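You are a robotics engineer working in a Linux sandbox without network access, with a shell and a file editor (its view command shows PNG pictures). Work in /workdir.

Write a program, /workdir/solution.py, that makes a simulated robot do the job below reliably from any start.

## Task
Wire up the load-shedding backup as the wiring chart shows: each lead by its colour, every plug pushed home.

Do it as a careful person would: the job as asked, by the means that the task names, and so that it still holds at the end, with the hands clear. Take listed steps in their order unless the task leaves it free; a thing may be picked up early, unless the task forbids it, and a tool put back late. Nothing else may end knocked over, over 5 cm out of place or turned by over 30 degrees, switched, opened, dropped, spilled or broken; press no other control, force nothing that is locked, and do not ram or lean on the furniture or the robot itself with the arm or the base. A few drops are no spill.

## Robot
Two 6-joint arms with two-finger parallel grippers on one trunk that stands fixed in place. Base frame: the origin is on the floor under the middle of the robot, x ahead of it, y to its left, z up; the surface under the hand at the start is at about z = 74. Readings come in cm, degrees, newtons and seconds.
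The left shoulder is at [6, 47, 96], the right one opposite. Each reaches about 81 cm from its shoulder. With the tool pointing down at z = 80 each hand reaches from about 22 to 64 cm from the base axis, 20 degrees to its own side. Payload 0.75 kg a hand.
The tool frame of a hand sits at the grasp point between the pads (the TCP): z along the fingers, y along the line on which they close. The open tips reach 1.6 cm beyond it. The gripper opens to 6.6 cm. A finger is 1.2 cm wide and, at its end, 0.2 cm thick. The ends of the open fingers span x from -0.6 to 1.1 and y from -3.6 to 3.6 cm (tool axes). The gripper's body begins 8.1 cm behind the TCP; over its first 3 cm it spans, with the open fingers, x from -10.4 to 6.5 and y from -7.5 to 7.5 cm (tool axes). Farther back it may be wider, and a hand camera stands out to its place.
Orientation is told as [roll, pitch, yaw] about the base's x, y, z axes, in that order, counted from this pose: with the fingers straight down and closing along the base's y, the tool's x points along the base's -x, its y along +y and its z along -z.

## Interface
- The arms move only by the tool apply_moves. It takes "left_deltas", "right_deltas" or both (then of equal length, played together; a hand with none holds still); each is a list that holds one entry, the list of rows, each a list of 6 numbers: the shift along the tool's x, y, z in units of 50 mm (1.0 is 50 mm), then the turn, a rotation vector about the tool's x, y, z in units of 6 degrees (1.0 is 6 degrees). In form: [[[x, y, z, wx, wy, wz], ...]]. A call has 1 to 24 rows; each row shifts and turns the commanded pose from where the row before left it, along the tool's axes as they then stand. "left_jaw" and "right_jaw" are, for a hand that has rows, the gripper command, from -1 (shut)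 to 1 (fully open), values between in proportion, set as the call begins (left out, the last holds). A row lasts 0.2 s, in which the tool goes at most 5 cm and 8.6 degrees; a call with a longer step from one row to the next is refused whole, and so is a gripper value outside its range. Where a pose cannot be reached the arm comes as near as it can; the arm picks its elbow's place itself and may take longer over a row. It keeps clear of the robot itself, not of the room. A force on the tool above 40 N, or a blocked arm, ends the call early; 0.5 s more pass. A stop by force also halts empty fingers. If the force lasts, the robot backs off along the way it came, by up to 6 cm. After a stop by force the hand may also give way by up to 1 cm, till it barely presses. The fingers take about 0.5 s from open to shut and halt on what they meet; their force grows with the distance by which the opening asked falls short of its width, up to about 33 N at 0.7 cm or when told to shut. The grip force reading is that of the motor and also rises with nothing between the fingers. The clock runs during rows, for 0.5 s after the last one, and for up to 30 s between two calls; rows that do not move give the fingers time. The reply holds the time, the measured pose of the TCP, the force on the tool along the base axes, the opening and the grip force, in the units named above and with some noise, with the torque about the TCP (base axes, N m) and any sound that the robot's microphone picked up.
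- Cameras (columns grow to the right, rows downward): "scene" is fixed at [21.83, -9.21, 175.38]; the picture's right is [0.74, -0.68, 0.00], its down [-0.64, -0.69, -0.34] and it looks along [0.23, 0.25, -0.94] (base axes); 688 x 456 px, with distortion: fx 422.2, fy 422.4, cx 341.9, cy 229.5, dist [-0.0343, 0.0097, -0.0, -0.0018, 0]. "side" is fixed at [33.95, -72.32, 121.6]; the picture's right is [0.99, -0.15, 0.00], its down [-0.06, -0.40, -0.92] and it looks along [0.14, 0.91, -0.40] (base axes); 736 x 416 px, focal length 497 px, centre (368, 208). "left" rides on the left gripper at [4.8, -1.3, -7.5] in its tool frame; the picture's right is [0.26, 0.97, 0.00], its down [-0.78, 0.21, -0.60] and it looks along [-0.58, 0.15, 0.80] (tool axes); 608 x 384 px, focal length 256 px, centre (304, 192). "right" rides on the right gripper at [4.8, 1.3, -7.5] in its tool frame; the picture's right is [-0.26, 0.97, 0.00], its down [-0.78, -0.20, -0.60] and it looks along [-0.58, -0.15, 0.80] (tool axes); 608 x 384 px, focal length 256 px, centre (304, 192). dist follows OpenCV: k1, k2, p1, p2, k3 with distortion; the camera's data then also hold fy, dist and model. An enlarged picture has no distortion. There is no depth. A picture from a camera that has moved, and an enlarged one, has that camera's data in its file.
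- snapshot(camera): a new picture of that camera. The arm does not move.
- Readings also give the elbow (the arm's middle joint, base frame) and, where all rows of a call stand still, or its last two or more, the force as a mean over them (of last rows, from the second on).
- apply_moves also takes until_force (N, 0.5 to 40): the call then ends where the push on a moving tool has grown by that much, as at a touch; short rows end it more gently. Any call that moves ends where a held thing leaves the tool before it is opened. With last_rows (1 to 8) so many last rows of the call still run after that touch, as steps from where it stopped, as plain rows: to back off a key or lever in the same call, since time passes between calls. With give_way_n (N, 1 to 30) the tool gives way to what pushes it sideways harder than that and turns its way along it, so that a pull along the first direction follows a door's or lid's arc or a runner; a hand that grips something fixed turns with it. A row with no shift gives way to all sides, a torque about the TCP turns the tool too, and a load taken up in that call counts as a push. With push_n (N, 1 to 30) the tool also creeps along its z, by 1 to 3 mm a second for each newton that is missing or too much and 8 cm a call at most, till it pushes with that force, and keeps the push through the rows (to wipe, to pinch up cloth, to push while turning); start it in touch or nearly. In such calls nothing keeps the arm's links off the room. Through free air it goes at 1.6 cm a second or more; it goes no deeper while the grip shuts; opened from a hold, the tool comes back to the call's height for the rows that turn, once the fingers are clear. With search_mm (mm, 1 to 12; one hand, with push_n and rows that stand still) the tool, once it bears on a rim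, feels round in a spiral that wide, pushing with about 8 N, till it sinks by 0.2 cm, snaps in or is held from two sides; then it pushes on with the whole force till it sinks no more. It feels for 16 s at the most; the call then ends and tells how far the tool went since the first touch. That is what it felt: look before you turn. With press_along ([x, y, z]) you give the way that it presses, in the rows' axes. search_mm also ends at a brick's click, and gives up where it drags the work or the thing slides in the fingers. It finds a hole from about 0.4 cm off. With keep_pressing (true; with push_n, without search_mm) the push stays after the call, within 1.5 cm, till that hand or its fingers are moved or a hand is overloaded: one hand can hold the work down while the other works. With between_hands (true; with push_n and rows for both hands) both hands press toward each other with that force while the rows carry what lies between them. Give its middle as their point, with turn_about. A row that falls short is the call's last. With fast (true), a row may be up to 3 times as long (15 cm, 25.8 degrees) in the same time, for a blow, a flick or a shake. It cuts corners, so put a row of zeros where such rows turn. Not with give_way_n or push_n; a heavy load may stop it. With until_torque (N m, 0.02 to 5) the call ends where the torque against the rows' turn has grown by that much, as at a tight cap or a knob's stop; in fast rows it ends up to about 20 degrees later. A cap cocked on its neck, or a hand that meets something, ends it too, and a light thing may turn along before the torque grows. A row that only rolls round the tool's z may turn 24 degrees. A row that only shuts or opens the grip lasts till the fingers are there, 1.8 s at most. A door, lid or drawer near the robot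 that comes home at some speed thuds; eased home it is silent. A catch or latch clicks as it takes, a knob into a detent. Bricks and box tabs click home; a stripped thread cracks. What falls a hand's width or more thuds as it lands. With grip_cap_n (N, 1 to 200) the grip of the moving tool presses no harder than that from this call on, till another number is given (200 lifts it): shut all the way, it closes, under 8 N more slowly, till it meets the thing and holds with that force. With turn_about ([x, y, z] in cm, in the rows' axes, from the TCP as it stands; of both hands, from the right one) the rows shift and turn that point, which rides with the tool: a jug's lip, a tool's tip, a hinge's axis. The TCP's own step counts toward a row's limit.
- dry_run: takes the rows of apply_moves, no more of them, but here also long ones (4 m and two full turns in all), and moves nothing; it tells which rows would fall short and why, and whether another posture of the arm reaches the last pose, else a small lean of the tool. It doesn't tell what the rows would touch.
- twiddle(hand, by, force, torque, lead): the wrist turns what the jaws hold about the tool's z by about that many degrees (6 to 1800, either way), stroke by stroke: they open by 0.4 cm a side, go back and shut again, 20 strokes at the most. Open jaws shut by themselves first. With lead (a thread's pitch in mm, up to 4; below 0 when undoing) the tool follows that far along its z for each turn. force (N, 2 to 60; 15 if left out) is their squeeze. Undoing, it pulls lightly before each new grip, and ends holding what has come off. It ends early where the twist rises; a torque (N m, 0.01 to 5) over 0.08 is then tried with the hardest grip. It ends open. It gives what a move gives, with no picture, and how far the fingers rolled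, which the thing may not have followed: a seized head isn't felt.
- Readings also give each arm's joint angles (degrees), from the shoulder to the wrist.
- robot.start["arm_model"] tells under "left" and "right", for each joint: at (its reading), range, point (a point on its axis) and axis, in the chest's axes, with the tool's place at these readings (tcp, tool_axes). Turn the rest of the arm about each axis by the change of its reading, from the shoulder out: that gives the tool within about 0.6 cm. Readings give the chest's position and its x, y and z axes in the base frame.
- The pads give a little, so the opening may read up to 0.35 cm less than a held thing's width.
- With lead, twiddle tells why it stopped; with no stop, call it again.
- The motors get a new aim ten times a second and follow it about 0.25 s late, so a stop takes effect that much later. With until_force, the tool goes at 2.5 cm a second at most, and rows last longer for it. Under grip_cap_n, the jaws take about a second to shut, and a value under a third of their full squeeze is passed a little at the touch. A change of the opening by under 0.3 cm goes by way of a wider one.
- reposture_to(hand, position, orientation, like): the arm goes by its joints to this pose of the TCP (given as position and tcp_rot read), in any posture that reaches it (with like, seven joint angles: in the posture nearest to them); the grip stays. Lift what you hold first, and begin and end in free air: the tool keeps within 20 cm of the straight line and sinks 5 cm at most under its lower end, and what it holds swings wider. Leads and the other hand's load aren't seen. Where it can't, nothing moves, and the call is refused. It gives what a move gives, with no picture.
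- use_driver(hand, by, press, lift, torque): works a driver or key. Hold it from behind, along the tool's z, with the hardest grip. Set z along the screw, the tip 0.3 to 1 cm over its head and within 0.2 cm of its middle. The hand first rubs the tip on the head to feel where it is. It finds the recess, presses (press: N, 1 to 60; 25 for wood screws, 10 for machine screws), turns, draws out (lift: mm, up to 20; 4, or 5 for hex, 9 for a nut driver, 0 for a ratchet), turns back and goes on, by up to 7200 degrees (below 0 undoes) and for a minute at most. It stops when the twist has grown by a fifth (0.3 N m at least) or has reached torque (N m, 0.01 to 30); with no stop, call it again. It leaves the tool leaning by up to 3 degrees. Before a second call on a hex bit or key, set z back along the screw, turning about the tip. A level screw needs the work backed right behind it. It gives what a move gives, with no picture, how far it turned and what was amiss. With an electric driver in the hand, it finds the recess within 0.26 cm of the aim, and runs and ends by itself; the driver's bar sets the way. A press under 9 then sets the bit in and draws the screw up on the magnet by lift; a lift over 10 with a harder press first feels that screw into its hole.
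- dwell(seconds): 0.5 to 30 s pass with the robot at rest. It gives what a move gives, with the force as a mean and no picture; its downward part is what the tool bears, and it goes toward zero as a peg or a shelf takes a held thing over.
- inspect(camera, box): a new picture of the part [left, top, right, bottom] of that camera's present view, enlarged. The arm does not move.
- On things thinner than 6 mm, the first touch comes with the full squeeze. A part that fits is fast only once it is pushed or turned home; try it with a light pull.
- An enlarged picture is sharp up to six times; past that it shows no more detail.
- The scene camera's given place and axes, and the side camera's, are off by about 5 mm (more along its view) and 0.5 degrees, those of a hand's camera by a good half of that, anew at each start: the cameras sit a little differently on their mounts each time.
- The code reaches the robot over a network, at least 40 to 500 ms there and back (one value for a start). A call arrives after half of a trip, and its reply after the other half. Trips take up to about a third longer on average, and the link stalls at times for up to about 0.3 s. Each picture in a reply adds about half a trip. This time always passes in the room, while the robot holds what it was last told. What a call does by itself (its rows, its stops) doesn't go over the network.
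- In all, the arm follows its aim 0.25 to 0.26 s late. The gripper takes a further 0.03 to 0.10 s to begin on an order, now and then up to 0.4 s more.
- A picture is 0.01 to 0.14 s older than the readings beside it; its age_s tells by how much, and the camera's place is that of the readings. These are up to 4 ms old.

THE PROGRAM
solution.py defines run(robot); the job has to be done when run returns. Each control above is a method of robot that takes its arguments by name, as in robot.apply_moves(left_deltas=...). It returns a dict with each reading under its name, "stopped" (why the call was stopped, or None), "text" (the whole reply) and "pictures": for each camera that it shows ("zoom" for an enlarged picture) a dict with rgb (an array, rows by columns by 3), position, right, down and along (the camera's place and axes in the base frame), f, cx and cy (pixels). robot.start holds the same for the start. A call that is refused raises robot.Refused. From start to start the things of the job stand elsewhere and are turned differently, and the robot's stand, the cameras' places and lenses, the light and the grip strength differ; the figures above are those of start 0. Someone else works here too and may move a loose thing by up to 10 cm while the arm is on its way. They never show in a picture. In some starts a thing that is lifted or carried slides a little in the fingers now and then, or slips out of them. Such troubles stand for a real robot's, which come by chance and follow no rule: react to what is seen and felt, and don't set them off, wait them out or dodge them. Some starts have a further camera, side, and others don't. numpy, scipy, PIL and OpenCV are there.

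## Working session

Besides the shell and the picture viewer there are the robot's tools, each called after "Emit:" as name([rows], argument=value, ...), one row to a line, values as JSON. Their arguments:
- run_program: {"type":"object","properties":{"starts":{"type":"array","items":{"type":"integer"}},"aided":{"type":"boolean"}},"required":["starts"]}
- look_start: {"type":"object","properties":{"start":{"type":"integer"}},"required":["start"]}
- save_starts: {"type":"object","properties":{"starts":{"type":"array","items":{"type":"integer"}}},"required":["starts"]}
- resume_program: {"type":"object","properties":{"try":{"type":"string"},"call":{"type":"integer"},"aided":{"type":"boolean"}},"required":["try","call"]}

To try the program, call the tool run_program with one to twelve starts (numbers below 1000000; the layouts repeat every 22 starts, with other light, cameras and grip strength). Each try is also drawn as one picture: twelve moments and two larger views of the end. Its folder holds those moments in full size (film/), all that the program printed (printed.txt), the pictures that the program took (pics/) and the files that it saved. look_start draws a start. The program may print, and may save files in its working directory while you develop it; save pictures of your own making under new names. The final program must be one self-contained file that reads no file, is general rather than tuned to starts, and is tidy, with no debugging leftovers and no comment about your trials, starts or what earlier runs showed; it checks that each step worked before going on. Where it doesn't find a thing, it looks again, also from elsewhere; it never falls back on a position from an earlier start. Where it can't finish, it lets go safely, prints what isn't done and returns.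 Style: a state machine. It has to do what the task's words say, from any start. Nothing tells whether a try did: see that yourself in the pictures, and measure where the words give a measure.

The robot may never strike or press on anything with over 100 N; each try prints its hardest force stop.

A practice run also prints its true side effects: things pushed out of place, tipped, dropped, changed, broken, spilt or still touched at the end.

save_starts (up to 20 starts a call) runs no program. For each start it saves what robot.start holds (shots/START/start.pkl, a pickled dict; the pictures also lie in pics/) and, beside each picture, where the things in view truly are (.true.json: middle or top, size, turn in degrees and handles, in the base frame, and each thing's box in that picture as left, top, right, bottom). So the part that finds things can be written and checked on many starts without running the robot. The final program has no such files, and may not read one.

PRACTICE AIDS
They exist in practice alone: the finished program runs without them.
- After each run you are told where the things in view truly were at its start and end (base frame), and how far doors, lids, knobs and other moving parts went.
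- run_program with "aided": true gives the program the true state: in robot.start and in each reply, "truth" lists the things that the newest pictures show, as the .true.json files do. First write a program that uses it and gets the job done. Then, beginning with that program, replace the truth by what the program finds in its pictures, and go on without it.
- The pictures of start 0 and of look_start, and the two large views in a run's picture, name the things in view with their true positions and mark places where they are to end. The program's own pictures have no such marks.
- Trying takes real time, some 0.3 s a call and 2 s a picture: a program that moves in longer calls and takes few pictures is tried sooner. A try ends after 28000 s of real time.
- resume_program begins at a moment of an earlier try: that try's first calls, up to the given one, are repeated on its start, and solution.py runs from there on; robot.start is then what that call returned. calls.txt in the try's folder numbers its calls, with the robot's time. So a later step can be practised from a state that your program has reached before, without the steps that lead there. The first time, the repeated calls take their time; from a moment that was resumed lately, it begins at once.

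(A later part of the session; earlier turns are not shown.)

```bash
cd /workdir && cat build.sh && wc -l src/* && cat src/a_head.py src/b_geom.py
```

```text
#!/bin/bash
# build.sh [extra file]
cd /workdir; cat src/[a-y]_*.py ${1:-src/z_run.py} > solution.py; python3 -m py_compile solution.py && wc -l solution.py
  104 src/a_head.py
  126 src/b_geom.py
  167 src/c_panel.py
  196 src/d_plug.py
  261 src/e_find.py
  246 src/f_arm.py
  853 src/g_job.py
    4 src/z_run.py
 1957 total
"""Wire up the load-shedding backup: five leads, ten plugs, each pushed home.

The hand cameras do all the measuring. The printed fronts of the devices tell where a camera
truly is, the outline of a plug tells how it lies or sits in the fingers, and the arm is steered
by the difference. Lengths are in cm, in the base frame, unless something else is said.
"""
import re
from contextlib import suppress
from dataclasses import dataclass, replace
from itertools import takewhile

import cv2
import numpy as np
from scipy import ndimage
from scipy.spatial import cKDTree
from scipy.spatial.transform import Rotation

# ---------------------------------------------------------------------------- the things

TABLE_Z = 74.0
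TABLE_DEPTH, TABLE_SIDE = 30.0, 63.0                # from the middle of the fronts to the edges
CORD_LENGTH = 41.0
FEET, SOCKET_HEIGHT, NAME_HEIGHT = 0.3, 3.8, 1.43   # over the table
BEZEL = (2.2, 1.6)
TIP_REACH, TIP_BACK, TIP_FRONT = 1.6, 0.7, -0.3     # the end of a finger, in the tool's frame

CLEARANCE = 1.1                                     # the fingers open so much wider than a plug
PAD_GIVE = 0.12                                     # and shut so much narrower than it
SPECK = np.ones((3, 3), np.uint8)

# The wiring chart: the two sockets of each lead, the one farther left first.
WIRING = {
    "white": ("LAMP USB", "BATTERY USB"),
    "blue": ("BATTERY 9 V", "FIBRE 9 V"),
    "red": ("BATTERY 12 V", "ROUTER 12 V"),
    "yellow": ("FIBRE LAN", "ROUTER WAN"),
    "green": ("ROUTER LAN", "PHONE LAN"),
}
COLOUR_OF = {socket: colour for colour, sockets in WIRING.items() for socket in sockets}


@dataclass(frozen=True)
class Device:
    """A box in the row; y is counted along the row from the middle of the fibre box."""
    y: float
    width: float
    height: float
    grey: int
    letter_height: float
    sockets: tuple


DEVICES = {
    "LAMP": Device(37.5, 7, 5.5, 175, 1.165, (("USB", 0, "usb-c"),)),
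    "BATTERY": Device(19.5, 19, 6.7, 30, 0.82,
                      (("USB", 6, "usb-a"), ("9 V", 0, "barrel"), ("12 V", -6, "barrel"))),
    "FIBRE": Device(0, 12, 6.0, 192, 1.165, (("9 V", 3, "barrel"), ("LAN", -3, "network"))),
    "ROUTER": Device(-18.5, 18, 5.8, 71, 0.9,
                     (("12 V", 6, "barrel"), ("WAN", 0, "network"), ("LAN", -6, "network"))),
    "PHONE": Device(-36, 8, 5.7, 54, 1.055, (("LAN", 0, "network"),)),
}
SOCKETS = {f"{name} {label}": (device.y + y, kind)
           for name, device in DEVICES.items() for label, y, kind in device.sockets}
# What the hand must keep out of, by opposite corners: boxes, bulb, handset, aerials and table.
FURNITURE = [((-0.4, -42, -9), (30, 43, 7.6)), ((0.8, 34, 0), (30, 41, 12)), ((4.4, -40, 0), (30, -32, 16.2)),
             ((7.5, -42, 0), (30, 43, 30)), ((-40, -70, -20), (30, 70, -0.3))]
HOLES = {"usb-c": (0.96, 0.38), "usb-a": (1.31, 0.56), "barrel": (0.66, 0.66),
         "network": (1.3, 0.91)}

# The lettering on the fronts: each sign's pitch and strokes, capitals being 69 high.
LETTERS = {
    "A": (72, "6,-10 35,75 66,-10|24,23 50,23"),
    "B": (72, "14,36 14,65 45,64 57,56 57,49 48,36 14,37 14,5 48,6 60,14 61,24 48,37"),
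    "E": (67, "56,64 14,64 14,4 58,5|14,35 53,35"),
    "F": (61, "50,65 13,65 13,-9|13,32 48,32"),
    "H": (72, "13,78 13,-9|58,78 58,-9|13,36 58,36"),
    "I": (28, "13,78 13,-9"),
    "L": (61, "14,78 14,4 52,4"),
    "M": (83, "12,-9 14,80 41,6 69,80 71,-9"),
    "N": (72, "13,-9 13,73 59,-5 59,78"),
    "O": (78, "39,66 18,58 10,34 19,11 39,3 60,11 69,35 59,59 39,66"),
    "P": (67, "14,-9 14,65 46,63 56,54 56,39 44,30 14,30"),
    "R": (72, "14,-9 14,65 48,64 60,55 59,41 48,32 14,32|43,30 68,-9"),
    "S": (67, "53,58 39,67 21,66 11,53 17,42 53,31 56,17 44,4 22,6 10,15"),
    "T": (61, "6,64 55,64|31,64 31,-9"),
    "U": (72, "14,78 13,21 20,9 37,3 52,10 59,20 59,78"),
    "V": (67, "5,77 33,-5 61,77"),
    "W": (94, "4,80 25,-9 47,74 68,-9 89,80"),
    "Y": (67, "5,78 33,29 62,78|33,30 33,-9"),
    "1": (56, "12,55 31,66 31,5|12,4 48,4"),
    "2": (56, "12,55 19,64 37,66 46,51 40,38 14,15 9,4 47,4"),
    "9": (56, "47,37 30,30 18,30 9,45 16,61 34,67 45,50 45,19 35,4 21,3 13,10"),
    " ": (28, ""),
}
KERNING = {"AT": -7, "WA": -5, "RY": -4}


class Setback(Exception):
    """A step did not work as it should."""


class GiveUp(Exception):
    """The job cannot go on."""


# ---------------------------------------------------------------------------- geometry

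UP = np.array([0.0, 0.0, 1.0])
AHEAD = np.array([1.0, 0.0, 0.0])
FINGERS_DOWN = np.diag([-1.0, 1.0, -1.0])


def turn(rotvec):
    return Rotation.from_rotvec(rotvec).as_matrix()


def rotvec(matrix):
    return Rotation.from_matrix(matrix).as_rotvec()


def euler(roll, pitch, yaw):
    return Rotation.from_euler("xyz", [roll, pitch, yaw], degrees=True).as_matrix()


def unit(vector):
    return vector / (np.linalg.norm(vector) + 1e-12)


def wrap(degrees):
    return (degrees + 180) % 360 - 180


def grid(*axes):
    """All points whose coordinates come from the given lists."""
    return np.stack(np.meshgrid(*axes, indexing="ij"), axis=-1).reshape(-1, len(axes))


class Pose:
    """A rigid frame: its axes (the columns of R) and its origin p."""

    def __init__(self, R, p):
        self.R, self.p = np.asarray(R, float), np.asarray(p, float)

    def __matmul__(self, other):
        return Pose(self.R @ other.R, self.R @ other.p + self.p)

    def __call__(self, points):
        return np.asarray(points) @ self.R.T + self.p

    def inverse(self):
        return Pose(self.R.T, -self.R.T @ self.p)

    def shifted(self, by):
        return Pose(self.R, self.p + by)

    def nudged(self, step):
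        """Shifted by step[:3] and turned about its origin by the rotation vector step[3:]."""
        return Pose(turn(step[3:]) @ self.R, self.p + step[:3])

    def minus(self, other):
        """The step that nudges the other pose into this one."""
        return np.r_[self.p - other.p, rotvec(self.R @ other.R.T)]

    @property
    def heading(self):
        return np.degrees(np.arctan2(self.R[1, 0], self.R[0, 0]))

    @property
    def tilt(self):
        """The turn about its own x from level, either way up."""
        return wrap(2 * np.degrees(np.arctan2(self.R[2, 1], self.R[2, 2]))) / 2


def tool_at(point, pitch, heading=0.0):
    """A hand whose fingers lean forward from straight down by minus the pitch."""
    return Pose(euler(0, pitch, heading) @ FINGERS_DOWN, point)


class View:
    """A picture with the pose of its camera: as read, and as believed to be."""

    def __init__(self, picture):
        self.rgb = np.ascontiguousarray(picture["rgb"], dtype=np.uint8)
        self.f = picture["f"]
        self.centre = np.array([picture["cx"], picture["cy"]]) - 0.5
        axes = np.array([picture["right"], picture["down"], picture["along"]]).T
        self.read = Pose(Rotation.from_matrix(axes).as_matrix(), picture["position"])
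        self.pose = self.read

    def project(self, points, pose=None):
        pose = pose or self.pose
        seen = (np.asarray(points, float) - pose.p) @ pose.R
        return seen[..., :2] / np.maximum(seen[..., 2:], 0.5) * self.f + self.centre

    def inside(self, pixels, margin=0):
        size = np.array(self.rgb.shape[1::-1])
        return np.all((pixels >= margin) & (pixels <= size - 1 - margin), axis=-1)

    def silhouette(self, corners):
        """A mask of the pixels that the convex solid with these corners covers."""
        pixels = (np.clip(self.project(corners), -3000, 3000) * 8).round().astype(np.int32)
        mask = np.zeros(self.rgb.shape[:2], np.uint8)
        return cv2.fillConvexPoly(mask, cv2.convexHull(pixels), 1, shift=3)

    def sample(self, image, pixels, border=0):
        """The image's values at a two-dimensional array of pixel places."""
        pixels = np.clip(pixels, -1e4, 1e4).astype(np.float32)
        return cv2.remap(image, pixels[..., 0], pixels[..., 1], cv2.INTER_LINEAR,
                         borderValue=(border,) * 4)


def solve_pose(pose, prior, spread, misses, rounds=5):
    """The pose near the prior that makes misses(pose), rows in units of noise, robustly small."""
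    for slack in np.geomspace(2.0 ** rounds, 2.0, rounds):
        miss = misses(pose)
        slope = np.stack([(misses(pose.nudged(step)) - miss).ravel() / 1e-4
                          for step in np.eye(6) * 1e-4], axis=1)
        weight = np.repeat((1 + (miss ** 2).sum(1) / slack ** 2) ** -2.0, miss.shape[1])
        firmness = np.linalg.inv(spread)
        normal = slope.T @ (slope * weight[:, None]) + firmness
        pull = slope.T @ (weight * miss.ravel()) + firmness @ pose.minus(prior)
        pose = pose.nudged(-np.linalg.solve(normal, pull))
    return pose, np.linalg.inv(normal)


def spread_of(cm, degrees, axes=np.eye(3)):
    """The covariance of a pose that is unsure by so much along and about the given axes."""
    both = np.kron(np.eye(2), axes)
    return both @ np.diag(np.r_[np.ones(3) * cm, np.radians(np.ones(3) * degrees)] ** 2) @ both.T
```

```bash
cd /workdir && cat src/g_job.py | sed -n 1,450p
```

```text
# ---------------------------------------------------------------------------- the job

TRAVEL_Z, OVERLOOK_Z = 12.0, 42.0
PATIENCE = 22       # troubles with one lead before it is left undone


def seat(socket):
    """The pose of a plug that is home in the socket."""
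    return Pose(np.eye(3), [0, SOCKETS[socket][0], SOCKET_HEIGHT])


def shape_for(socket):
    return SHAPES[SOCKETS[socket][1]]


def fits(plug, socket):
    return plug.shape.kind == SOCKETS[socket][1]


def span_of(colour):
    """The y of a lead's left socket and of its right one."""
    return np.array([SOCKETS[socket][0] for socket in WIRING[colour]])


def side_of(colour):
    """1 for the lead that belongs at the row's left end, -1 for the one at its right end, else 0."""
    return int(span_of(colour).mean() / 25)


def remoteness(place, wish):
    """How far a place on the table is from the one wished for, ten degrees counting as a centimetre."""
    return np.linalg.norm(place.p - wish.p) + 0.1 * abs(place.heading - wish.heading)


@dataclass
class Errand:
    """One trip of one plug: to its socket, or only to a better place on the table."""
    plug: Sighting
    socket: str
    aside: float = None     # if it is only being cleared out of the way: the y where it should lie
    spots: list = None      # if it is taken by the cord: where that may be pinched, the best first
    place: Pose = None      # where the plug is to be laid down, if not going to its socket
    arm: Arm = None
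    pitch: float = 0.0
    held: Pose = None       # the plug in the hand's frame
    goal: Pose = None       # the plug when it is home
    pushes: int = 0
    doubted: bool = False   # whether the last push was anything but a straight one that snapped
    given_up: bool = False

    @property
    def shape(self):
        return self.plug.shape

    @property
    def colour(self):
        return self.plug.colour

    @property
    def behind(self):
        """How much of the lead hangs in front of the fingers."""
        return self.spots[0].behind if self.spots else 0.0

    @property
    def start(self):
        """Where the plug lies; if taken by the cord, where it would lie were the cord straight."""
        if not self.spots:
            return self.plug.level
        spot = self.spots[0].frame.p * [1, 1, 0]
        x, y, _ = self.plug.middle - spot
        R = turn(np.arctan2(y, x) * UP)
        return Pose(R, spot + R @ [self.behind, 0, self.shape.height / 2])

    def grasp(self, pitch):
        """The hand's pose in the plug's frame."""
        if not self.spots:
            return self.shape.grasp(pitch)
        heading = self.spots[0].frame.heading
        heading += 180 * (abs(heading) > 100) - self.start.heading
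        return Pose(euler(0, 0, heading), [-self.behind, 0, 0]) @ self.shape.grasp(pitch, -0.5)

    def holds(self):
        """Whether the fingers stand as far apart as what they should hold is wide."""
        if self.spots:
            return 0.1 < self.arm.width < 0.6
        if self.place:
            return self.shape.height - 0.15 < self.arm.width + PAD_GIVE < self.shape.width + 0.4
        return abs(self.arm.width + PAD_GIVE - self.shape.width) < 0.14

    def hand_for(self, gap):
        """The hand's pose that puts the held plug's nose so far in front of its socket."""
        return self.goal.shifted(-(gap + self.shape.nose) * AHEAD) @ self.held.inverse()


class Job:
    """The state machine. Each state does one step, checks it and returns the next state."""

    def __init__(self, robot):
        self.robot = robot
        self.fronts = Fronts()
        self.arms = [Arm(robot, side) for side in ("left", "right")]
        self.active = self.arms[0]
        self.errand = None
        self.loose = {colour: [] for colour in WIRING}
        self.home = set()
        self.regripped = set()                      # sockets whose plug has had a second push
        self.hidden = set()                         # leads with a plug that a full search did not find
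        self.troubles = dict.fromkeys(WIRING, 0)    # all the effort spent on each lead in vain
        self.failures = dict.fromkeys(WIRING, 0)    # its setbacks since it was last moved
        self.twists = dict.fromkeys(WIRING, 0)      # how often a plug of it has been found twisted
        self.row_found = self.checked = False

    # ---- what is known

    def empty_sockets(self, colour):
        return [socket for socket in WIRING[colour] if socket not in self.home]

    def taken_sockets(self, colour):
        return [socket for socket in WIRING[colour] if socket in self.home]

    def popped(self):
        """Whether a plug has been heard to come out since the row was last checked."""
        return any("pop" in arm.sounds for arm in self.arms)

    def open_leads(self):
        return [colour for colour in WIRING
                if self.empty_sockets(colour) and self.troubles[colour] < PATIENCE]

    def missing(self):
        """The leads that have a plug yet to be looked for."""
        return [colour for colour in self.open_leads()
                if len(self.loose[colour]) < len(self.empty_sockets(colour)) and colour not in self.hidden]

    def sight(self, scene, colour):
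        """The loose plugs of a colour in a picture; they replace what was known of them."""
        view, sockets = scene.view, self.empty_sockets(colour)
        seated = [view.project(seat(socket)([-1.4, 0, 0])) for socket in self.taken_sockets(colour)]
        seen = [plug for plug in scene.plugs(colour, sorted({SOCKETS[socket][1] for socket in sockets}))
                if all(np.linalg.norm(view.project(plug.middle) - pixel)
                       > 1.5 * view.f / np.linalg.norm(plug.middle - view.pose.p) for pixel in seated)]
        older = [old for old in self.loose[colour] if not scene.vacated(old)
                 and all(np.linalg.norm(old.middle - new.middle) > 2.5 for new in seen)]
        self.loose[colour] = (seen + older)[:len(sockets)]
        return seen[:len(sockets)]

    def forget(self, plug):
        self.loose[plug.colour] = [other for other in self.loose[plug.colour] if other is not plug]

    def stir(self):
        """Note that any loose lead may have moved."""
        for plugs in self.loose.values():
            for plug in plugs:
                plug.scene = None

    def take_bearings(self, arm, view):
        """Correct the arm's readings by the fronts in a picture; False if too little of them shows."""
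        for reaches in ((0.8, 0.4, 0.2), (2.5, 1.0, 0.4, 0.2)):
            camera, spread, agreeing = self.fronts.fit(view, view.pose, *arm.expected_camera(), reaches)
            if agreeing >= 7:
                arm.correct(camera, spread)
                view.pose = camera
                return True
        return False

    # ---- plans

    def obstacles(self):
        """The devices and the plugs that stand out of them, as boxes."""
        return np.array(FURNITURE + [seat(socket)([[-4.4, -1, -0.8], [0, 1, 0.8]]) for socket in self.home])

    def tethered(self, point):
        """The nearest point to which the hand can bring the lead without tugging at its other plug."""
        errand = self.errand
        for socket in self.taken_sockets(errand.colour):
            anchor = seat(socket)(errand.shape.tail)
            slack = CORD_LENGTH - 6 - max(errand.behind + errand.shape.tail[0], 0)
            point = anchor + (point - anchor) * min(slack / np.linalg.norm(point - anchor), 1)
        return point

    def easiest_seat(self, arm, grasp):
        """How easily, and in what pose, the hand gets the plug home; a round one rolls to spare the arm."""
        errand, obstacles = self.errand, self.obstacles()
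        cost, seats = 0.2 if self.troubles[errand.colour] < 2 else 0.05, []
        for roll in range(0, 33, 8) if errand.shape.kind == "barrel" else [0]:
            pose = Pose(euler(-roll * arm.outward, 0, 0), seat(errand.socket).p)
            seats.append((min(arm.room(pose @ grasp, obstacles), 18) - cost * roll, pose))
        return max(seats, key=lambda pair: pair[0])

    def best_way(self, grasps, poses, liked, then_home=False):
        """The arm and the pitch that hold a plug at each of the poses most easily, or None."""
        obstacles, ways = self.obstacles(), []
        for arm in self.arms:
            for pitch, grasp in grasps.items():
                room = 18
                for pose in poses:
                    room = min(room, arm.room(pose @ grasp, obstacles)) if room > 2 else room
                if then_home and room > 2:
                    room = min(room, self.easiest_seat(arm, grasp)[0])
                if room > 2:
                    ways.append((min(room, 7) + 0.04 * room - 0.12 * abs(pitch - liked), arm, pitch))
        return max(ways, key=lambda way: way[0])[1:] if ways else None

    def way_home(self, *poses):
        grasps = {pitch: shape_for(self.errand.socket).grasp(pitch) for pitch in range(-44, -15, 4)}
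        return self.best_way(grasps, poses, -28, then_home=True)

    def way_to(self, errand, *places):
        grasps = {pitch: errand.grasp(pitch) for pitch in range(0, -41, -8)}
        return self.best_way(grasps, (errand.start, *places), -12)

    def tolerance(self):
        """The area of other cords that may lie where the fingers come down: more as the troubles grow."""
        return 0.05 + 0.1 * max(self.troubles[self.errand.colour] - 6, 0)

    def pinch_spots(self, beyond):
        """Where, well beyond so far behind the plug, its cord lies free and within reach; the best first."""
        plug = self.errand.plug
        liked = (8, 13, 6, 17)[self.failures[plug.colour] % 4]
        rated = [(plug.scene.clutter(plug.colour, spot), spot)
                 for spot in plug.cord[::2] if spot.behind > beyond + 1.5]
        rated.sort(key=lambda pair: pair[0] + 0.02 * abs(pair[1].behind - liked))
        return [spot for clutter, spot in rated
                if clutter < self.tolerance() and self.way_to(replace(self.errand, spots=[spot]))]

    def sprung(self, place):
        """How a plug that is laid down so may come to rest, as its cord draws it back and into line."""
        errand = self.errand
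        ends = [seat(socket) for socket in self.taken_sockets(errand.colour)]
        ends += [plug.pose for plug in self.loose[errand.colour] if plug is not errand.plug] + [place]
        away = unit((place.p - ends[0]([-17, 0, 0])) * [1, 1, 0])
        heading = place.heading + 0.6 * wrap(np.degrees(np.arctan2(away[1], away[0])) - place.heading)
        return errand.shape.lying(place(errand.shape.middle) - away, heading)

    def restful(self, place):
        """Whether the plug can be laid down so: with the fingers over the table and the cord at ease."""
        errand = self.errand
        hand, bow = place([-max(errand.behind, 3), 0, 0]), [-11, 0, 0]
        return (hand[0] > 2 - TABLE_DEPTH and max(abs(hand[1]), abs(place.p[1])) < TABLE_SIDE - 2
                and abs(wrap(self.sprung(place).heading - place.heading)) < 48
                and np.allclose(self.tethered(hand), hand)
                and all(np.linalg.norm(place(bow) - seat(socket)(bow)) < CORD_LENGTH - 18
                        for socket in self.taken_sockets(errand.colour)))

    def places(self, xs, ys):
        """The restful poses of the plug with its middle on a grid."""
        spots = grid(xs, ys, (0, -25, 25, -50, 50, -85, 85))
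        return list(filter(self.restful, (self.errand.shape.lying(spot, spot[2]) for spot in spots)))

    def first_usable(self, places):
        """The first place within reach, of those that most surely lead on to the plug's socket."""
        best, record = None, -1
        for place in places:
            rest = self.sprung(place)
            worth = len(list(takewhile(self.way_home, (place, rest, rest.shifted(-1.5 * AHEAD)))))
            if worth > record and self.way_to(self.errand, place):
                best, record = place, worth
            if record == 3:
                break
        return best

    def pairs(self, colour):
        """The lead's loose plugs with their sockets, matched so that it is not crossed over itself.

        If the lead needs both arms, the socket nearer to the robot's middle comes first: that leaves
        slack to pass the other plug across. Else the pair whose move drags the other plug less does.
        A pair that keeps failing gives up its turn.
        """
        plugs = sorted(self.loose[colour], key=lambda plug: -plug.middle[1])
        sockets, (left, right) = self.empty_sockets(colour), span_of(colour)
        if len(plugs) == 1:
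            return [(plugs[0], max(sockets, key=lambda socket: fits(plugs[0], socket)))]
        if plugs[0].bend < plugs[1].bend - 100:
            plugs.reverse()
        if not any(map(fits, plugs, sockets)):
            plugs.reverse()
        middle, (first, second) = self.active.offset[1], (plug.middle[1] for plug in plugs)
        right_first = abs(first - right - 22) < abs(left - second - 22)
        if right < middle < left:
            right_first = second >= left or (right < first and middle - right < left - middle)
        return list(zip(plugs, sockets))[::-1 if right_first != self.failures[colour] // 3 % 2 else 1]

    def lead_rank(self, colour):
        """A lead that is begun is finished first; the others go from the middle of the row outward."""
        return self.troubles[colour] // 5, len(self.empty_sockets(colour)), abs(span_of(colour).mean())

    def clearing(self, colour):
        """The errand that takes a plug of an outer lead beyond the inner ones, which would cover it."""
        side, inner = side_of(colour), [other for other in self.open_leads() if not side_of(other)]
        if not (side and inner) or len(self.loose[colour]) < 2 or self.troubles[colour] >= 5:
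            return None
        taken = [y for other in inner for y in span_of(other)]
        taken += [plug.pose([x, 0, 0])[1] for other in inner for plug in self.loose[other] for x in (0, -12)]
        free = min(max(side * y for y in taken) + 6, TABLE_SIDE - 13)
        pairs = sorted(self.pairs(colour), key=lambda pair: -side * pair[0].middle[1])
        outer, other = (side * plug.middle[1] for plug, _ in pairs)
        if outer < free:
            return Errand(*pairs[0], aside=side * (free + 9))
        return Errand(*pairs[1], aside=side * max(free - 1, outer - 9)) if other < free - 5 else None

    @staticmethod
    def caught(plug):
        """How far behind the plug its half of the cord last runs under another lead; or 0."""
        return max((behind for behind, _ in plug.under if behind < CORD_LENGTH / 2 + 4), default=0)

    # ---- moves that several states share

    def use(self, arm):
        """Make this the working arm, with the other one out of its way."""
        if self.active is not arm:
            self.park(self.active)
        self.active = arm

    def arm_near(self, y):
        return max(self.arms, key=lambda arm: (y - arm.offset[1]) * arm.outward)

    def rise(self, arm):
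        """Up to travelling height, clear of the devices."""
        here = arm.pose
        if here.p[2] < TRAVEL_Z - 2:
            lifted = drawn_back(here, 0, max(6.0 - here.p[2], 0)).shifted(2 * UP)
            arm.go(lifted, arm.upright([min(lifted.p[0], -7), lifted.p[1], TRAVEL_Z]))
        arm.unwind()

    def park(self, arm):
        self.rise(arm)
        arm.go(tool_at([31, 36 * arm.outward, TABLE_Z + 24] + arm.offset, -8))

    def view_from(self, arm, pose, at=None, zoom=1.0):
        """Bring the open hand to a pose high over the table and take a picture."""
        self.use(arm)
        self.rise(arm)
        arm.go(arm.within_reach(pose), opening=6.6)
        view = arm.look(at, zoom)
        self.take_bearings(arm, view)
        return view

    def overlook(self, y):
        """The table about this y from above, out of two pictures, as the fingers hide much of each."""
        arm = self.arm_near(y)
        self.use(arm)
        self.rise(arm)
        aside = np.clip((y - arm.offset[1]) * arm.outward, 11, 38) * arm.outward
        eye = np.array([3 - TABLE_DEPTH, aside + arm.offset[1], OVERLOOK_Z])
        lean = Pose(turn(np.arctan2(y - eye[1], OVERLOOK_Z) * AHEAD), np.zeros(3))
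        views, hidden = [], []
        for pitch in (6, -12):
            hand = lean @ tool_at(np.zeros(3), pitch, -14 * arm.outward)
            arm.go(hand.shifted(eye - hand(arm.eye.p)), opening=6.6)
            views.append(arm.look([eye[0] + OVERLOOK_Z * np.tan(np.radians(8 - pitch)), y, 0], 2))
            hidden.append(arm.fingers(views[-1]))
        scene = Scene(from_above(views, hidden, y))
        arm.table_tint = scene.table
        return scene

    def take_stock(self, y):
        """Bring the loose plugs about this y up to date, with the course of their cords."""
        scene = self.overlook(y)
        for colour in self.open_leads():
            self.sight(scene, colour)
            for plug in self.loose[colour]:
                if abs(plug.middle[1] - y) < 20:
                    scene.trace(plug)
                    plug.scene = scene if abs(plug.pose([-6, 0, 0])[1] - y) < 10 else None

    def gap_at(self, arm, socket):
        """How far the socket's plug stands off its front: infinite if it has none, None if unclear."""
        shape, home = shape_for(socket), seat(socket)
        scene = Scene(arm.look(home(shape.middle), 4), arm.table_tint)
        if self.fronts.shows_hole(scene.view, socket):
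            return np.inf
        outline = Outline(scene.view, shape, scene.others(COLOUR_OF[socket], "white"))
        pose, support = outline.best_fit(home, spread_of([0.4, 0.07, 0.07], [3, 2, 2]),
                                         np.outer([-0.5, -1.0], np.eye(6)[0]))
        return -pose.p[0] if support > 0.7 else None

    def close_up(self, pose, zoom):
        """An enlarged picture of the errand's plug, which is at this pose by the fingers, ready to fit."""
        errand = self.errand
        view = errand.arm.look(pose(errand.shape.middle), zoom)
        others = Scene(view, errand.arm.table_tint).others(errand.colour, "white")
        return Outline(view, errand.shape, errand.arm.near_finger(view) | others)

    def watch(self, arm, y):
        """Bring the hand to where it sees the fronts about this y and the plugs in them."""
        self.view_from(arm, tool_at([-7, y, 13], -28))

    def reach_for(self, arm, hand, opening, distances):
        """Come down along the fingers toward a pose, slowly from the given distances on."""
        arm.go(drawn_back(hand, 0, 5.0), opening=opening)
        arm.go(drawn_back(hand, 0, 3.6), pace=0.5)
        for distance in distances:
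            arm.glide(drawn_back(hand, 0, distance))

    # ---- the states: finding things

    def find_row(self):
        """Each arm learns where its camera sits on the hand and where the row of devices is."""
        for arm in self.arms:
            arm.go(tool_at([-24, 34 * arm.outward, 24], 0), opening=6.6)
        for arm in self.arms:
            eyes = []
            for y in (34, 29, 39, 24, 44):
                arm.go(tool_at([-24, y * arm.outward, 24], 0))
                view = arm.look(arm.pose([TIP_BACK, 0, TIP_REACH]), 2.2)
                eye = camera_on_hand(view, arm.mount, arm.width)
                if eye and any(np.linalg.norm(eye.p - other.p) < 0.1 for other in eyes):
                    arm.eye = eye
                    break
                eyes += [eye] if eye else []
            else:
                raise GiveUp(f"the {arm.side} camera does not show the fingertips")
        for arm in self.arms:
            self.use(arm)
            for x, y, pitch in ((-21, 20, -45), (-27, 14, -48), (-18, 28, -40), (-27, 30, -55)):
                arm.go(tool_at([x, y * arm.outward, 18], pitch))
                view = arm.look()
                view.pose, _, agreeing = self.fronts.search(view)
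                if agreeing >= 25 and self.take_bearings(arm, view):
                    break
            else:
                raise GiveUp(f"the {arm.side} camera does not show the row of devices")
        self.row_found = True
        return self.survey

    def survey(self):
        """Look over the table, from above and then from nearer by, till every loose plug is seen."""
        near = self.errand.plug.middle[1] if self.errand else -40
        for ys, close in (((-28, 0, 28), False), ((-48, -15, 15, 48), False), (range(-48, 49, 16), True)):
            for y in sorted(ys, key=lambda y: abs(y - near)):
                if not self.missing():
                    return self.choose
                if not close:
                    self.take_stock(y)
                    continue
                arm = self.arm_near(y)
                scene = Scene(self.view_from(arm, tool_at([-15, y, 18], -26, -14 * arm.outward)))
                for colour in self.missing():
                    self.sight(scene, colour)
        return self.search_sockets

    def search_sockets(self):
        """A plug that is not on the table may have stayed in its socket."""
        for colour in self.missing():
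            for socket in self.empty_sockets(colour):
                y = seat(socket).p[1]
                arm = self.arm_near(y)
                self.watch(arm, y)
                if self.gap_at(arm, socket) not in (None, np.inf):
```

```bash
cd /workdir && cat src/g_job.py | sed -n 451,860p; cat src/z_run.py
```

```text
                    self.home.add(socket)
                    return self.judge(arm, socket) or self.choose
            print(f"A {colour} plug is nowhere to be seen.")
            self.hidden.add(colour)
            self.troubles[colour] += 1 if self.loose[colour] else 5
        return self.choose

    def choose(self):
        """Decide what comes next."""
        if self.popped() or not (self.open_leads() or self.checked):
            return self.check
        if not self.open_leads():
            return self.finish
        in_sight = [colour for colour in self.open_leads() if self.loose[colour]]
        if not in_sight:
            self.hidden.clear()
        if self.missing():
            return self.survey
        colour = min(in_sight, key=self.lead_rank)
        clearings = map(self.clearing, WIRING) if len(self.empty_sockets(colour)) == 2 else ()
        self.errand = next(filter(None, clearings), Errand(*self.pairs(colour)[0]))
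        return self.plan if self.errand.plug.scene else self.study

    def study(self):
        """See from above how the chosen plug and its cord lie now."""
        self.take_stock(self.errand.plug.pose([-6, 0, 0])[1])
        self.troubles[self.errand.colour] += 0.1
        return self.choose

    # ---- the states: getting hold of a plug

    def plan(self):
        """Take the plug straight to its socket if it lies flat, its cord is free and one hand can do it."""
        errand = self.errand
        colour, caught, twisted = errand.colour, self.caught(errand.plug), errand.plug.twisted
        self.twists[colour] += twisted
        if self.failures[colour] % 3 == 2 or (twisted and self.twists[colour] % 2 == 0):
            return self.unthread
        if caught and self.troubles[colour] < 8 and not self.twists[colour] and self.pinch_spots(caught):
            return self.unthread
        way = errand.aside is None and not twisted and self.way_home(errand.start)
        if not way:
            return self.stage if self.way_to(errand) else self.unthread
        errand.arm, errand.pitch = way
        return self.locate

    def unthread(self):
        """Resolve to take the lead by its cord, which draws the plug out from under what hinders it."""
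        errand = self.errand
        errand.spots = self.pinch_spots(max(self.caught(errand.plug), 3)) or self.pinch_spots(3)
        return self.stage

    def wish(self):
        """Where best to lay the plug; a twisted cord comes to rest with it near the lead's other plug."""
        errand = self.errand
        middle = errand.plug.middle
        if errand.aside is not None:
            return errand.shape.lying([-8, errand.aside], -8 * np.sign(errand.aside))
        if errand.plug.twisted and not errand.spots and self.taken_sockets(errand.colour):
            return errand.shape.lying([-6.5, span_of(errand.colour).mean()], 0)
        return errand.shape.lying(middle + np.clip(seat(errand.socket).p - middle, -6, 6) * [0, 1, 0], 0)

    def stage(self):
        """Find a clear spot on the table from which the plug can go on."""
        errand = self.errand
        if errand.spots == []:
            raise Setback(f"the {errand.colour} cord lies free nowhere within reach")
        middle, nearest, wish = errand.plug.middle, 36 + self.active.offset[0], self.wish()
        rough = self.places(np.arange(-6.5, nearest, -3), wish.p[1] + np.arange(-60, 61, 3))
        aim = self.first_usable(sorted(rough, key=lambda place: remoteness(place, wish)))
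        if aim is None:
            raise Setback(f"there is no place to lay the {errand.colour} plug")
        scene = errand.plug.scene if abs(aim.p[1] - middle[1]) < 9 else self.overlook(aim.p[1])
        places = self.places(np.arange(-6.5, nearest, -1.5), aim.p[1] + np.arange(-14, 15)) + [aim]
        clear = scene.clearance(np.array([place(grid([0.5, -1.4, -3.5], 0, 0)) for place in places])).min(1)
        cost = [0.06 * remoteness(place, aim) for place in places] - np.minimum(clear, 3.5)
        errand.place = self.first_usable([places[k] for k in np.argsort(cost)[:200]] + [aim])
        errand.arm, errand.pitch = self.way_to(errand, errand.place)
        return self.locate_cord if errand.spots else self.locate

    def look_along(self, point):
        """A picture of the point along the line on which the fingers will come down."""
        errand = self.errand
        heading = heading_of(errand.start @ errand.grasp(errand.pitch))
        pose = errand.arm.facing(point, 22, min(errand.pitch + 25, 4), heading, 25)
        return Scene(self.view_from(errand.arm, pose, point, 1.4))

    def locate(self):
        """See the plug from near by, and that the fingers have room beside it."""
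        errand = self.errand
        old = errand.plug
        scene = self.look_along(old.middle)
        known = self.loose[old.colour]
        self.forget(old)
        plug = next(filter(old.agrees_with, self.sight(scene, old.colour)), None)
        self.troubles[old.colour] += 0.1 if plug else 0.5
        if plug:
            errand.plug = plug
            plug.cord, plug.under, plug.scene, plug.tilt = old.cord, old.under, old.scene, old.tilt
        elif scene.vacated(old):
            return self.choose
        else:
            self.loose[old.colour] = known
        if scene.tangle(errand.plug) > self.tolerance() + 0.1:
            return self.unthread
        if plug is None:
            raise Setback(f"the {old.colour} plug is not seen clearly from near by")
        room = errand.arm.room(errand.start @ errand.grasp(errand.pitch), self.obstacles())
        if not fits(plug, errand.socket):
            errand.socket = next(other for other in WIRING[old.colour] if other != errand.socket)
        elif room > 1:
            return self.pick
        errand.place = None
        return self.plan if self.troubles[old.colour] < PATIENCE else self.choose

    def locate_cord(self):
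        """See the spot on the cord from near by, and that no other cord comes between the fingers."""
        errand = self.errand
        old = errand.spots[0]
        scene = self.look_along(old.frame.p)
        spot = scene.cord_near(errand.colour, old)
        if spot is None:
            raise Setback(f"the {errand.colour} cord is not where it was seen")
        if scene.clutter(errand.colour, spot) > self.tolerance() + 0.05:
            errand.spots = [other for other in errand.spots if abs(other.behind - old.behind) > 2]
            return self.stage
        errand.spots[0] = spot
        hands = [pose @ errand.grasp(errand.pitch) for pose in (errand.start, errand.place)]
        if min(errand.arm.room(hand, self.obstacles()) for hand in hands) <= 0:
            raise Setback(f"the hand does not reach the {errand.colour} cord as it lies")
        return self.pinch

    def pick(self):
        """Slide the fingers down beside the plug, looking once more on the way, and shut them."""
        errand = self.errand
        arm, shape, plug, grasp = errand.arm, errand.shape, errand.plug, errand.grasp(errand.pitch)
        self.reach_for(arm, plug.level @ grasp, shape.width + CLEARANCE, [1.9])
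        seen = self.see_closely(plug)
        if plug.twisted and not errand.place:
            self.troubles[errand.colour] += 0.3
            return self.plan if self.troubles[errand.colour] < PATIENCE else self.choose
        R = euler(0, 0, seen.heading)
        lying = Pose(R, seen(shape.middle) - R @ shape.middle)
        if plug.tilt:
            lying = shape.lying(seen(shape.middle), seen.heading)
        arm.glide(drawn_back(lying @ grasp, 0, 0.7))
        arm.glide(lying @ grasp)
        errand.held = Pose(grasp.inverse().R, (arm.pose.inverse() @ lying).p * [1, 0, 1])
        arm.shut()
        return self.carry

    def see_closely(self, plug):
        """The pose of the plug that lies just beyond the fingertips; notes its tilt."""
        outline, slides = self.close_up(plug.level, 2.5), np.diag([0.5, 0.5, 0, 0, 0.3, 0])[[4, 0, 1]]
        seen, support = outline.best_fit(plug.level, spread_of([0.5, 0.5, 0.25], [3, 3, 8]),
                                         [*slides, *-slides[1:]])
        plug.tilt = 0.0
        if support < 0.9 and plug.shape.kind != "barrel":
            tilted, tilted_support = outline.tilted_fit(plug.level, seen)
            if tilted_support > max(support + 0.1, 0.8) and abs(tilted.tilt) > 12:
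                seen, support, plug.tilt = tilted, tilted_support, tilted.tilt
        if support < 0.6:
            raise Setback(f"the {plug.colour} plug no longer lies where it was seen")
        return seen

    def pinch(self):
        """Pinch the cord gently, with the fingertips on the table; after a failure, a little lower."""
        errand = self.errand
        grasp, lower = errand.grasp(errand.pitch), 0.35 * (self.failures[errand.colour] % 2)
        self.reach_for(errand.arm, errand.start @ grasp, 1.8, [1.9, 0.7, -0.2 - lower])
        errand.held = grasp.inverse()
        errand.arm.shut(10)
        return self.carry

    # ---- the states: with a plug in the hand

    def carry(self):
        """Draw the plug out, lift it and bring it over the other leads to its socket or its new place."""
        errand = self.errand
        arm, here = errand.arm, errand.arm.pose
        if not errand.holds():
            raise Setback(f"the fingers shut to {arm.width} cm, not on the {errand.colour} lead")
        self.forget(errand.plug)
        self.hidden.discard(errand.colour)
        self.stir()
        height = max(TRAVEL_Z, errand.behind + 5)
        if errand.place:
            point = errand.place([-4.5 if errand.spots else -2, 0, 0])
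            heading = heading_of(errand.place @ errand.held.inverse())
        else:
            point, heading = [-8.5, 0.9 * seat(errand.socket).p[1]], 0
        out = drawn_back(here, 0 if errand.spots else 2.2, 0).shifted(0.6 * UP)
        up = drawn_back(out, 0, 3.5)
        arm.go(here.shifted(0.6 * UP), out, up,
               arm.upright(self.tethered(np.array([min(up.p[0], -8), up.p[1], height])), heading_of(here)),
               arm.upright(self.tethered(np.array([*point[:2], height])), heading),
               pace=1.0 if errand.spots else 2.0)
        if not errand.holds():
            raise Setback(f"the {errand.colour} lead slipped out of the fingers")
        return self.put_down if errand.place else self.align

    def put_down(self):
        """Lay the held plug on the table, with the cord trailing behind it, and let go."""
        errand = self.errand
        arm, goal = errand.arm, errand.place @ errand.held.inverse()
        if errand.spots:
            trailing = goal.shifted(errand.behind * (0.65 * UP + 0.35 * errand.place.R[:, 0]))
            arm.go(arm.upright(self.tethered(trailing.p), heading_of(goal)), goal.shifted(2.5 * UP), pace=1.0)
            arm.glide(goal.shifted(1.0 * UP))
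        else:
            arm.go(goal.shifted(2.5 * UP), pace=1.0)
            arm.glide(goal.shifted(0.2 * UP))
        arm.let_go()
        errand.held = None
        errand.plug = Sighting(errand.colour, errand.shape, errand.place)
        self.loose[errand.colour].insert(0, errand.plug)
        self.troubles[errand.colour] += 0.5
        self.failures[errand.colour] = 0
        return self.study

    def measure_hold(self):
        """Find how the plug sits in the fingers; False if the picture does not show it."""
        errand = self.errand
        arm, shape = errand.arm, errand.shape
        outline = self.close_up(arm.pose @ errand.held, 3)
        if not errand.holds():
            raise Setback(f"the {errand.colour} plug is no longer between the fingers")
        expected = arm.pose @ errand.held
        slides = np.diag([0.5, 0, 0.35, 0, 0.25, 0])[[0, 2, 4]]
        pose, support = outline.best_fit(expected, spread_of([0.3, 0.04, 0.2], [0.7, 6, 0.7], expected.R),
                                         [*slides, *-slides])
        if support < 0.57:
            return False
        errand.held = arm.pose.inverse() @ pose
        hand = errand.hand_for(-shape.nose)
        if hand([TIP_FRONT, 0, TIP_REACH])[0] > -0.15 or not 0.2 < hand.R[0, 2] < 0.8 or arm.spare(hand) < 0:
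            raise Setback(f"the {errand.colour} plug has slid in the fingers")
        return True

    def depth(self):
        """How far the held plug's nose is past the socket's mouth."""
        errand = self.errand
        return (errand.arm.pose @ errand.held)([errand.shape.nose, 0, 0])[0]

    def bottomed(self):
        return self.depth() > self.errand.shape.nose - 0.1

    def align(self):
        """Take bearings from above the socket, then bring the nose up to the hole in a few legs."""
        errand = self.errand
        arm = errand.arm
        errand.goal = self.easiest_seat(arm, errand.held.inverse())[1]
        for x, share, z in ((-6.0, 0.9, 11.0), (-8.0, 0.78, 13.0)):
            poses = [tool_at([x, share * errand.goal.p[1], z], pitch) for pitch in (-34, -30, -26, -22, -40)]
            arm.go(arm.within_reach(*poses), pace=2.0)
            if self.take_bearings(arm, arm.look()):
                break
        else:
            raise Setback(f"the front of {errand.socket} is not seen")
        arm.go(errand.hand_for(4.4).shifted(3.0 * UP), errand.hand_for(4.6), errand.hand_for(3.6), pace=1.5)
        seen = self.measure_hold()
        arm.glide(errand.hand_for(2.4))
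        arm.glide(errand.hand_for(1.3))
        self.take_bearings(arm, arm.look())
        if not (self.measure_hold() or seen):
            raise Setback(f"the {errand.colour} plug does not sit in the fingers as it should")
        for gap in (0.7, 0.4, 0.15):
            arm.glide(errand.hand_for(gap))
        return self.push

    def push(self):
        """Push the plug in till it snaps home; harder only if it is seen to be in the hole."""
        errand = self.errand
        arm, before = errand.arm, errand.arm.pose
        errand.pushes += 1
        snapped = arm.press(20, 4 + 2 * errand.pushes)
        aside = np.linalg.norm((arm.pose.p - before.p)[1:])
        errand.doubted, on_course = aside > 0.5 or not snapped, aside < 1.5
        if snapped:
            return self.release
        if on_course and self.measure_hold() and self.depth() > 0.25:
            if self.bottomed() or arm.press(30, 2) or self.bottomed():
                return self.release
        arm.go(arm.pose.shifted(-2.5 * AHEAD), errand.hand_for(3.5).shifted(2 * UP), pace=0.8)
        if errand.pushes == 3 or not on_course:
            raise Setback(f"the {errand.colour} plug does not go into {errand.socket}")
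        arm.unwind()
        return self.align

    def release(self):
        """Let go, draw back and see that the plug stays home."""
        errand = self.errand
        arm = errand.arm
        arm.let_go()
        errand.held = None
        self.home.add(errand.socket)
        self.checked = False
        arm.go(drawn_back(arm.pose, 0, 3.5), pace=1.2)
        self.watch(arm, seat(errand.socket).p[1])
        return self.judge(arm, errand.socket, errand.doubted) or self.choose

    # ---- the states: checking and mending

    def judge(self, arm, socket, doubted=False):
        """Note whether the socket's plug is home; returns the state that mends it if it is only loose."""
        colour, gap = COLOUR_OF[socket], self.gap_at(arm, socket)
        most = 0.3 if socket in self.regripped and not self.popped() else 0.2
        if gap is None or gap > most:
            self.watch(arm, 0.85 * seat(socket).p[1] + 2 * arm.outward)
            gap = min({gap, self.gap_at(arm, socket)} - {None}, default=0)
        if gap <= most and (socket in self.regripped or not doubted):
            self.failures[colour] = 0
            return None
        print(f"The {colour} plug is not surely home in {socket}.")
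        self.home.discard(socket)
        self.troubles[colour] += 1
        self.stir()
        if gap == np.inf or self.troubles[colour] >= PATIENCE:
            return None
        self.errand = Errand(Sighting(colour, shape_for(socket), seat(socket).shifted(-gap * AHEAD)), socket)
        return self.regrip

    def regrip(self):
        """Take hold again of a plug that hangs in its socket."""
        errand = self.errand
        self.regripped.add(errand.socket)
        way = self.way_home()
        if not way:
            raise Setback(f"no hand reaches {errand.socket}")
        errand.arm, errand.pitch = arm, pitch = way
        errand.goal = self.easiest_seat(arm, errand.grasp(pitch))[1]
        hand = Pose(errand.goal.R, errand.plug.pose.p) @ errand.grasp(pitch)
        self.watch(arm, hand.p[1])
        self.reach_for(arm, hand, errand.shape.width + CLEARANCE, [1.9, 0.7, 0])
        errand.held = errand.grasp(pitch).inverse()
        arm.shut()
        if not errand.holds():
            raise Setback(f"the fingers shut to {arm.width} cm, not on the {errand.colour} plug")
        return self.push

    def check(self):
        """Look along the row at every plug that should be home."""
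        for name, device in DEVICES.items():
            sockets = [socket for socket in SOCKETS if socket in self.home and socket.startswith(name)]
            arm = self.arm_near(device.y)
            if sockets:
                self.watch(arm, device.y)
            for socket in sockets:
                mend = self.judge(arm, socket)
                if mend:
                    return mend
        for arm in self.arms:
            arm.sounds.clear()
        self.checked = not self.open_leads()
        return self.choose

    def recover(self):
        """After a setback: lay what the hand holds back on the table, rise and choose afresh."""
        errand, arm = self.errand, self.active
        self.stir()
        if errand:
            self.troubles[errand.colour] += 1
            self.failures[errand.colour] += 1
        if errand and errand.held:
            if not errand.given_up and arm.pose.p[2] > 3 and arm.width > 0.12:
                errand.given_up = True
                self.lay_back(arm, errand)
            errand.held = None
            arm.let_go()
        self.rise(arm)
        return self.choose if self.row_found else self.find_row

    def lay_back(self, arm, errand):
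        """Lower the held lead to just over where it was taken up, but clear of the devices."""
        here, there = arm.pose, errand.start @ errand.grasp(errand.pitch)
        point = self.tethered(np.array([min(there.p[0], -8), there.p[1], TIP_REACH + 1.4]))
        back = here.shifted([min(-8 - here.p[0], 0), 0, 1])
        over = arm.upright([*point[:2], max(back.p[2], 8)], heading_of(there))
        arm.go(back, over, arm.upright(point, heading_of(there)), pace=1.0)

    def finish(self):
        """Hands clear of everything."""
        self.park(self.active)
        return None

    def work(self):
        """Run the states to their end; after too many setbacks, only get the hands clear."""
        state, setbacks = self.find_row, 0
        while state and setbacks < 60:
            try:
                state = state()
            except (Setback, self.robot.Refused, ValueError, cv2.error) as setback:
                print(f"Setback: {setback}.")
                setbacks += 1
                state = self.recover
            except GiveUp as reason:
                print(f"Cannot go on: {reason}.")
                state = self.finish
            if setbacks >= 50 and state in (self.choose, self.find_row):
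                state = self.finish
        for colour in WIRING:
            for socket in self.empty_sockets(colour):
                print(f"Not done: the {colour} lead is not plugged into {socket}.")


def run(robot):
    Job(robot).work()
```

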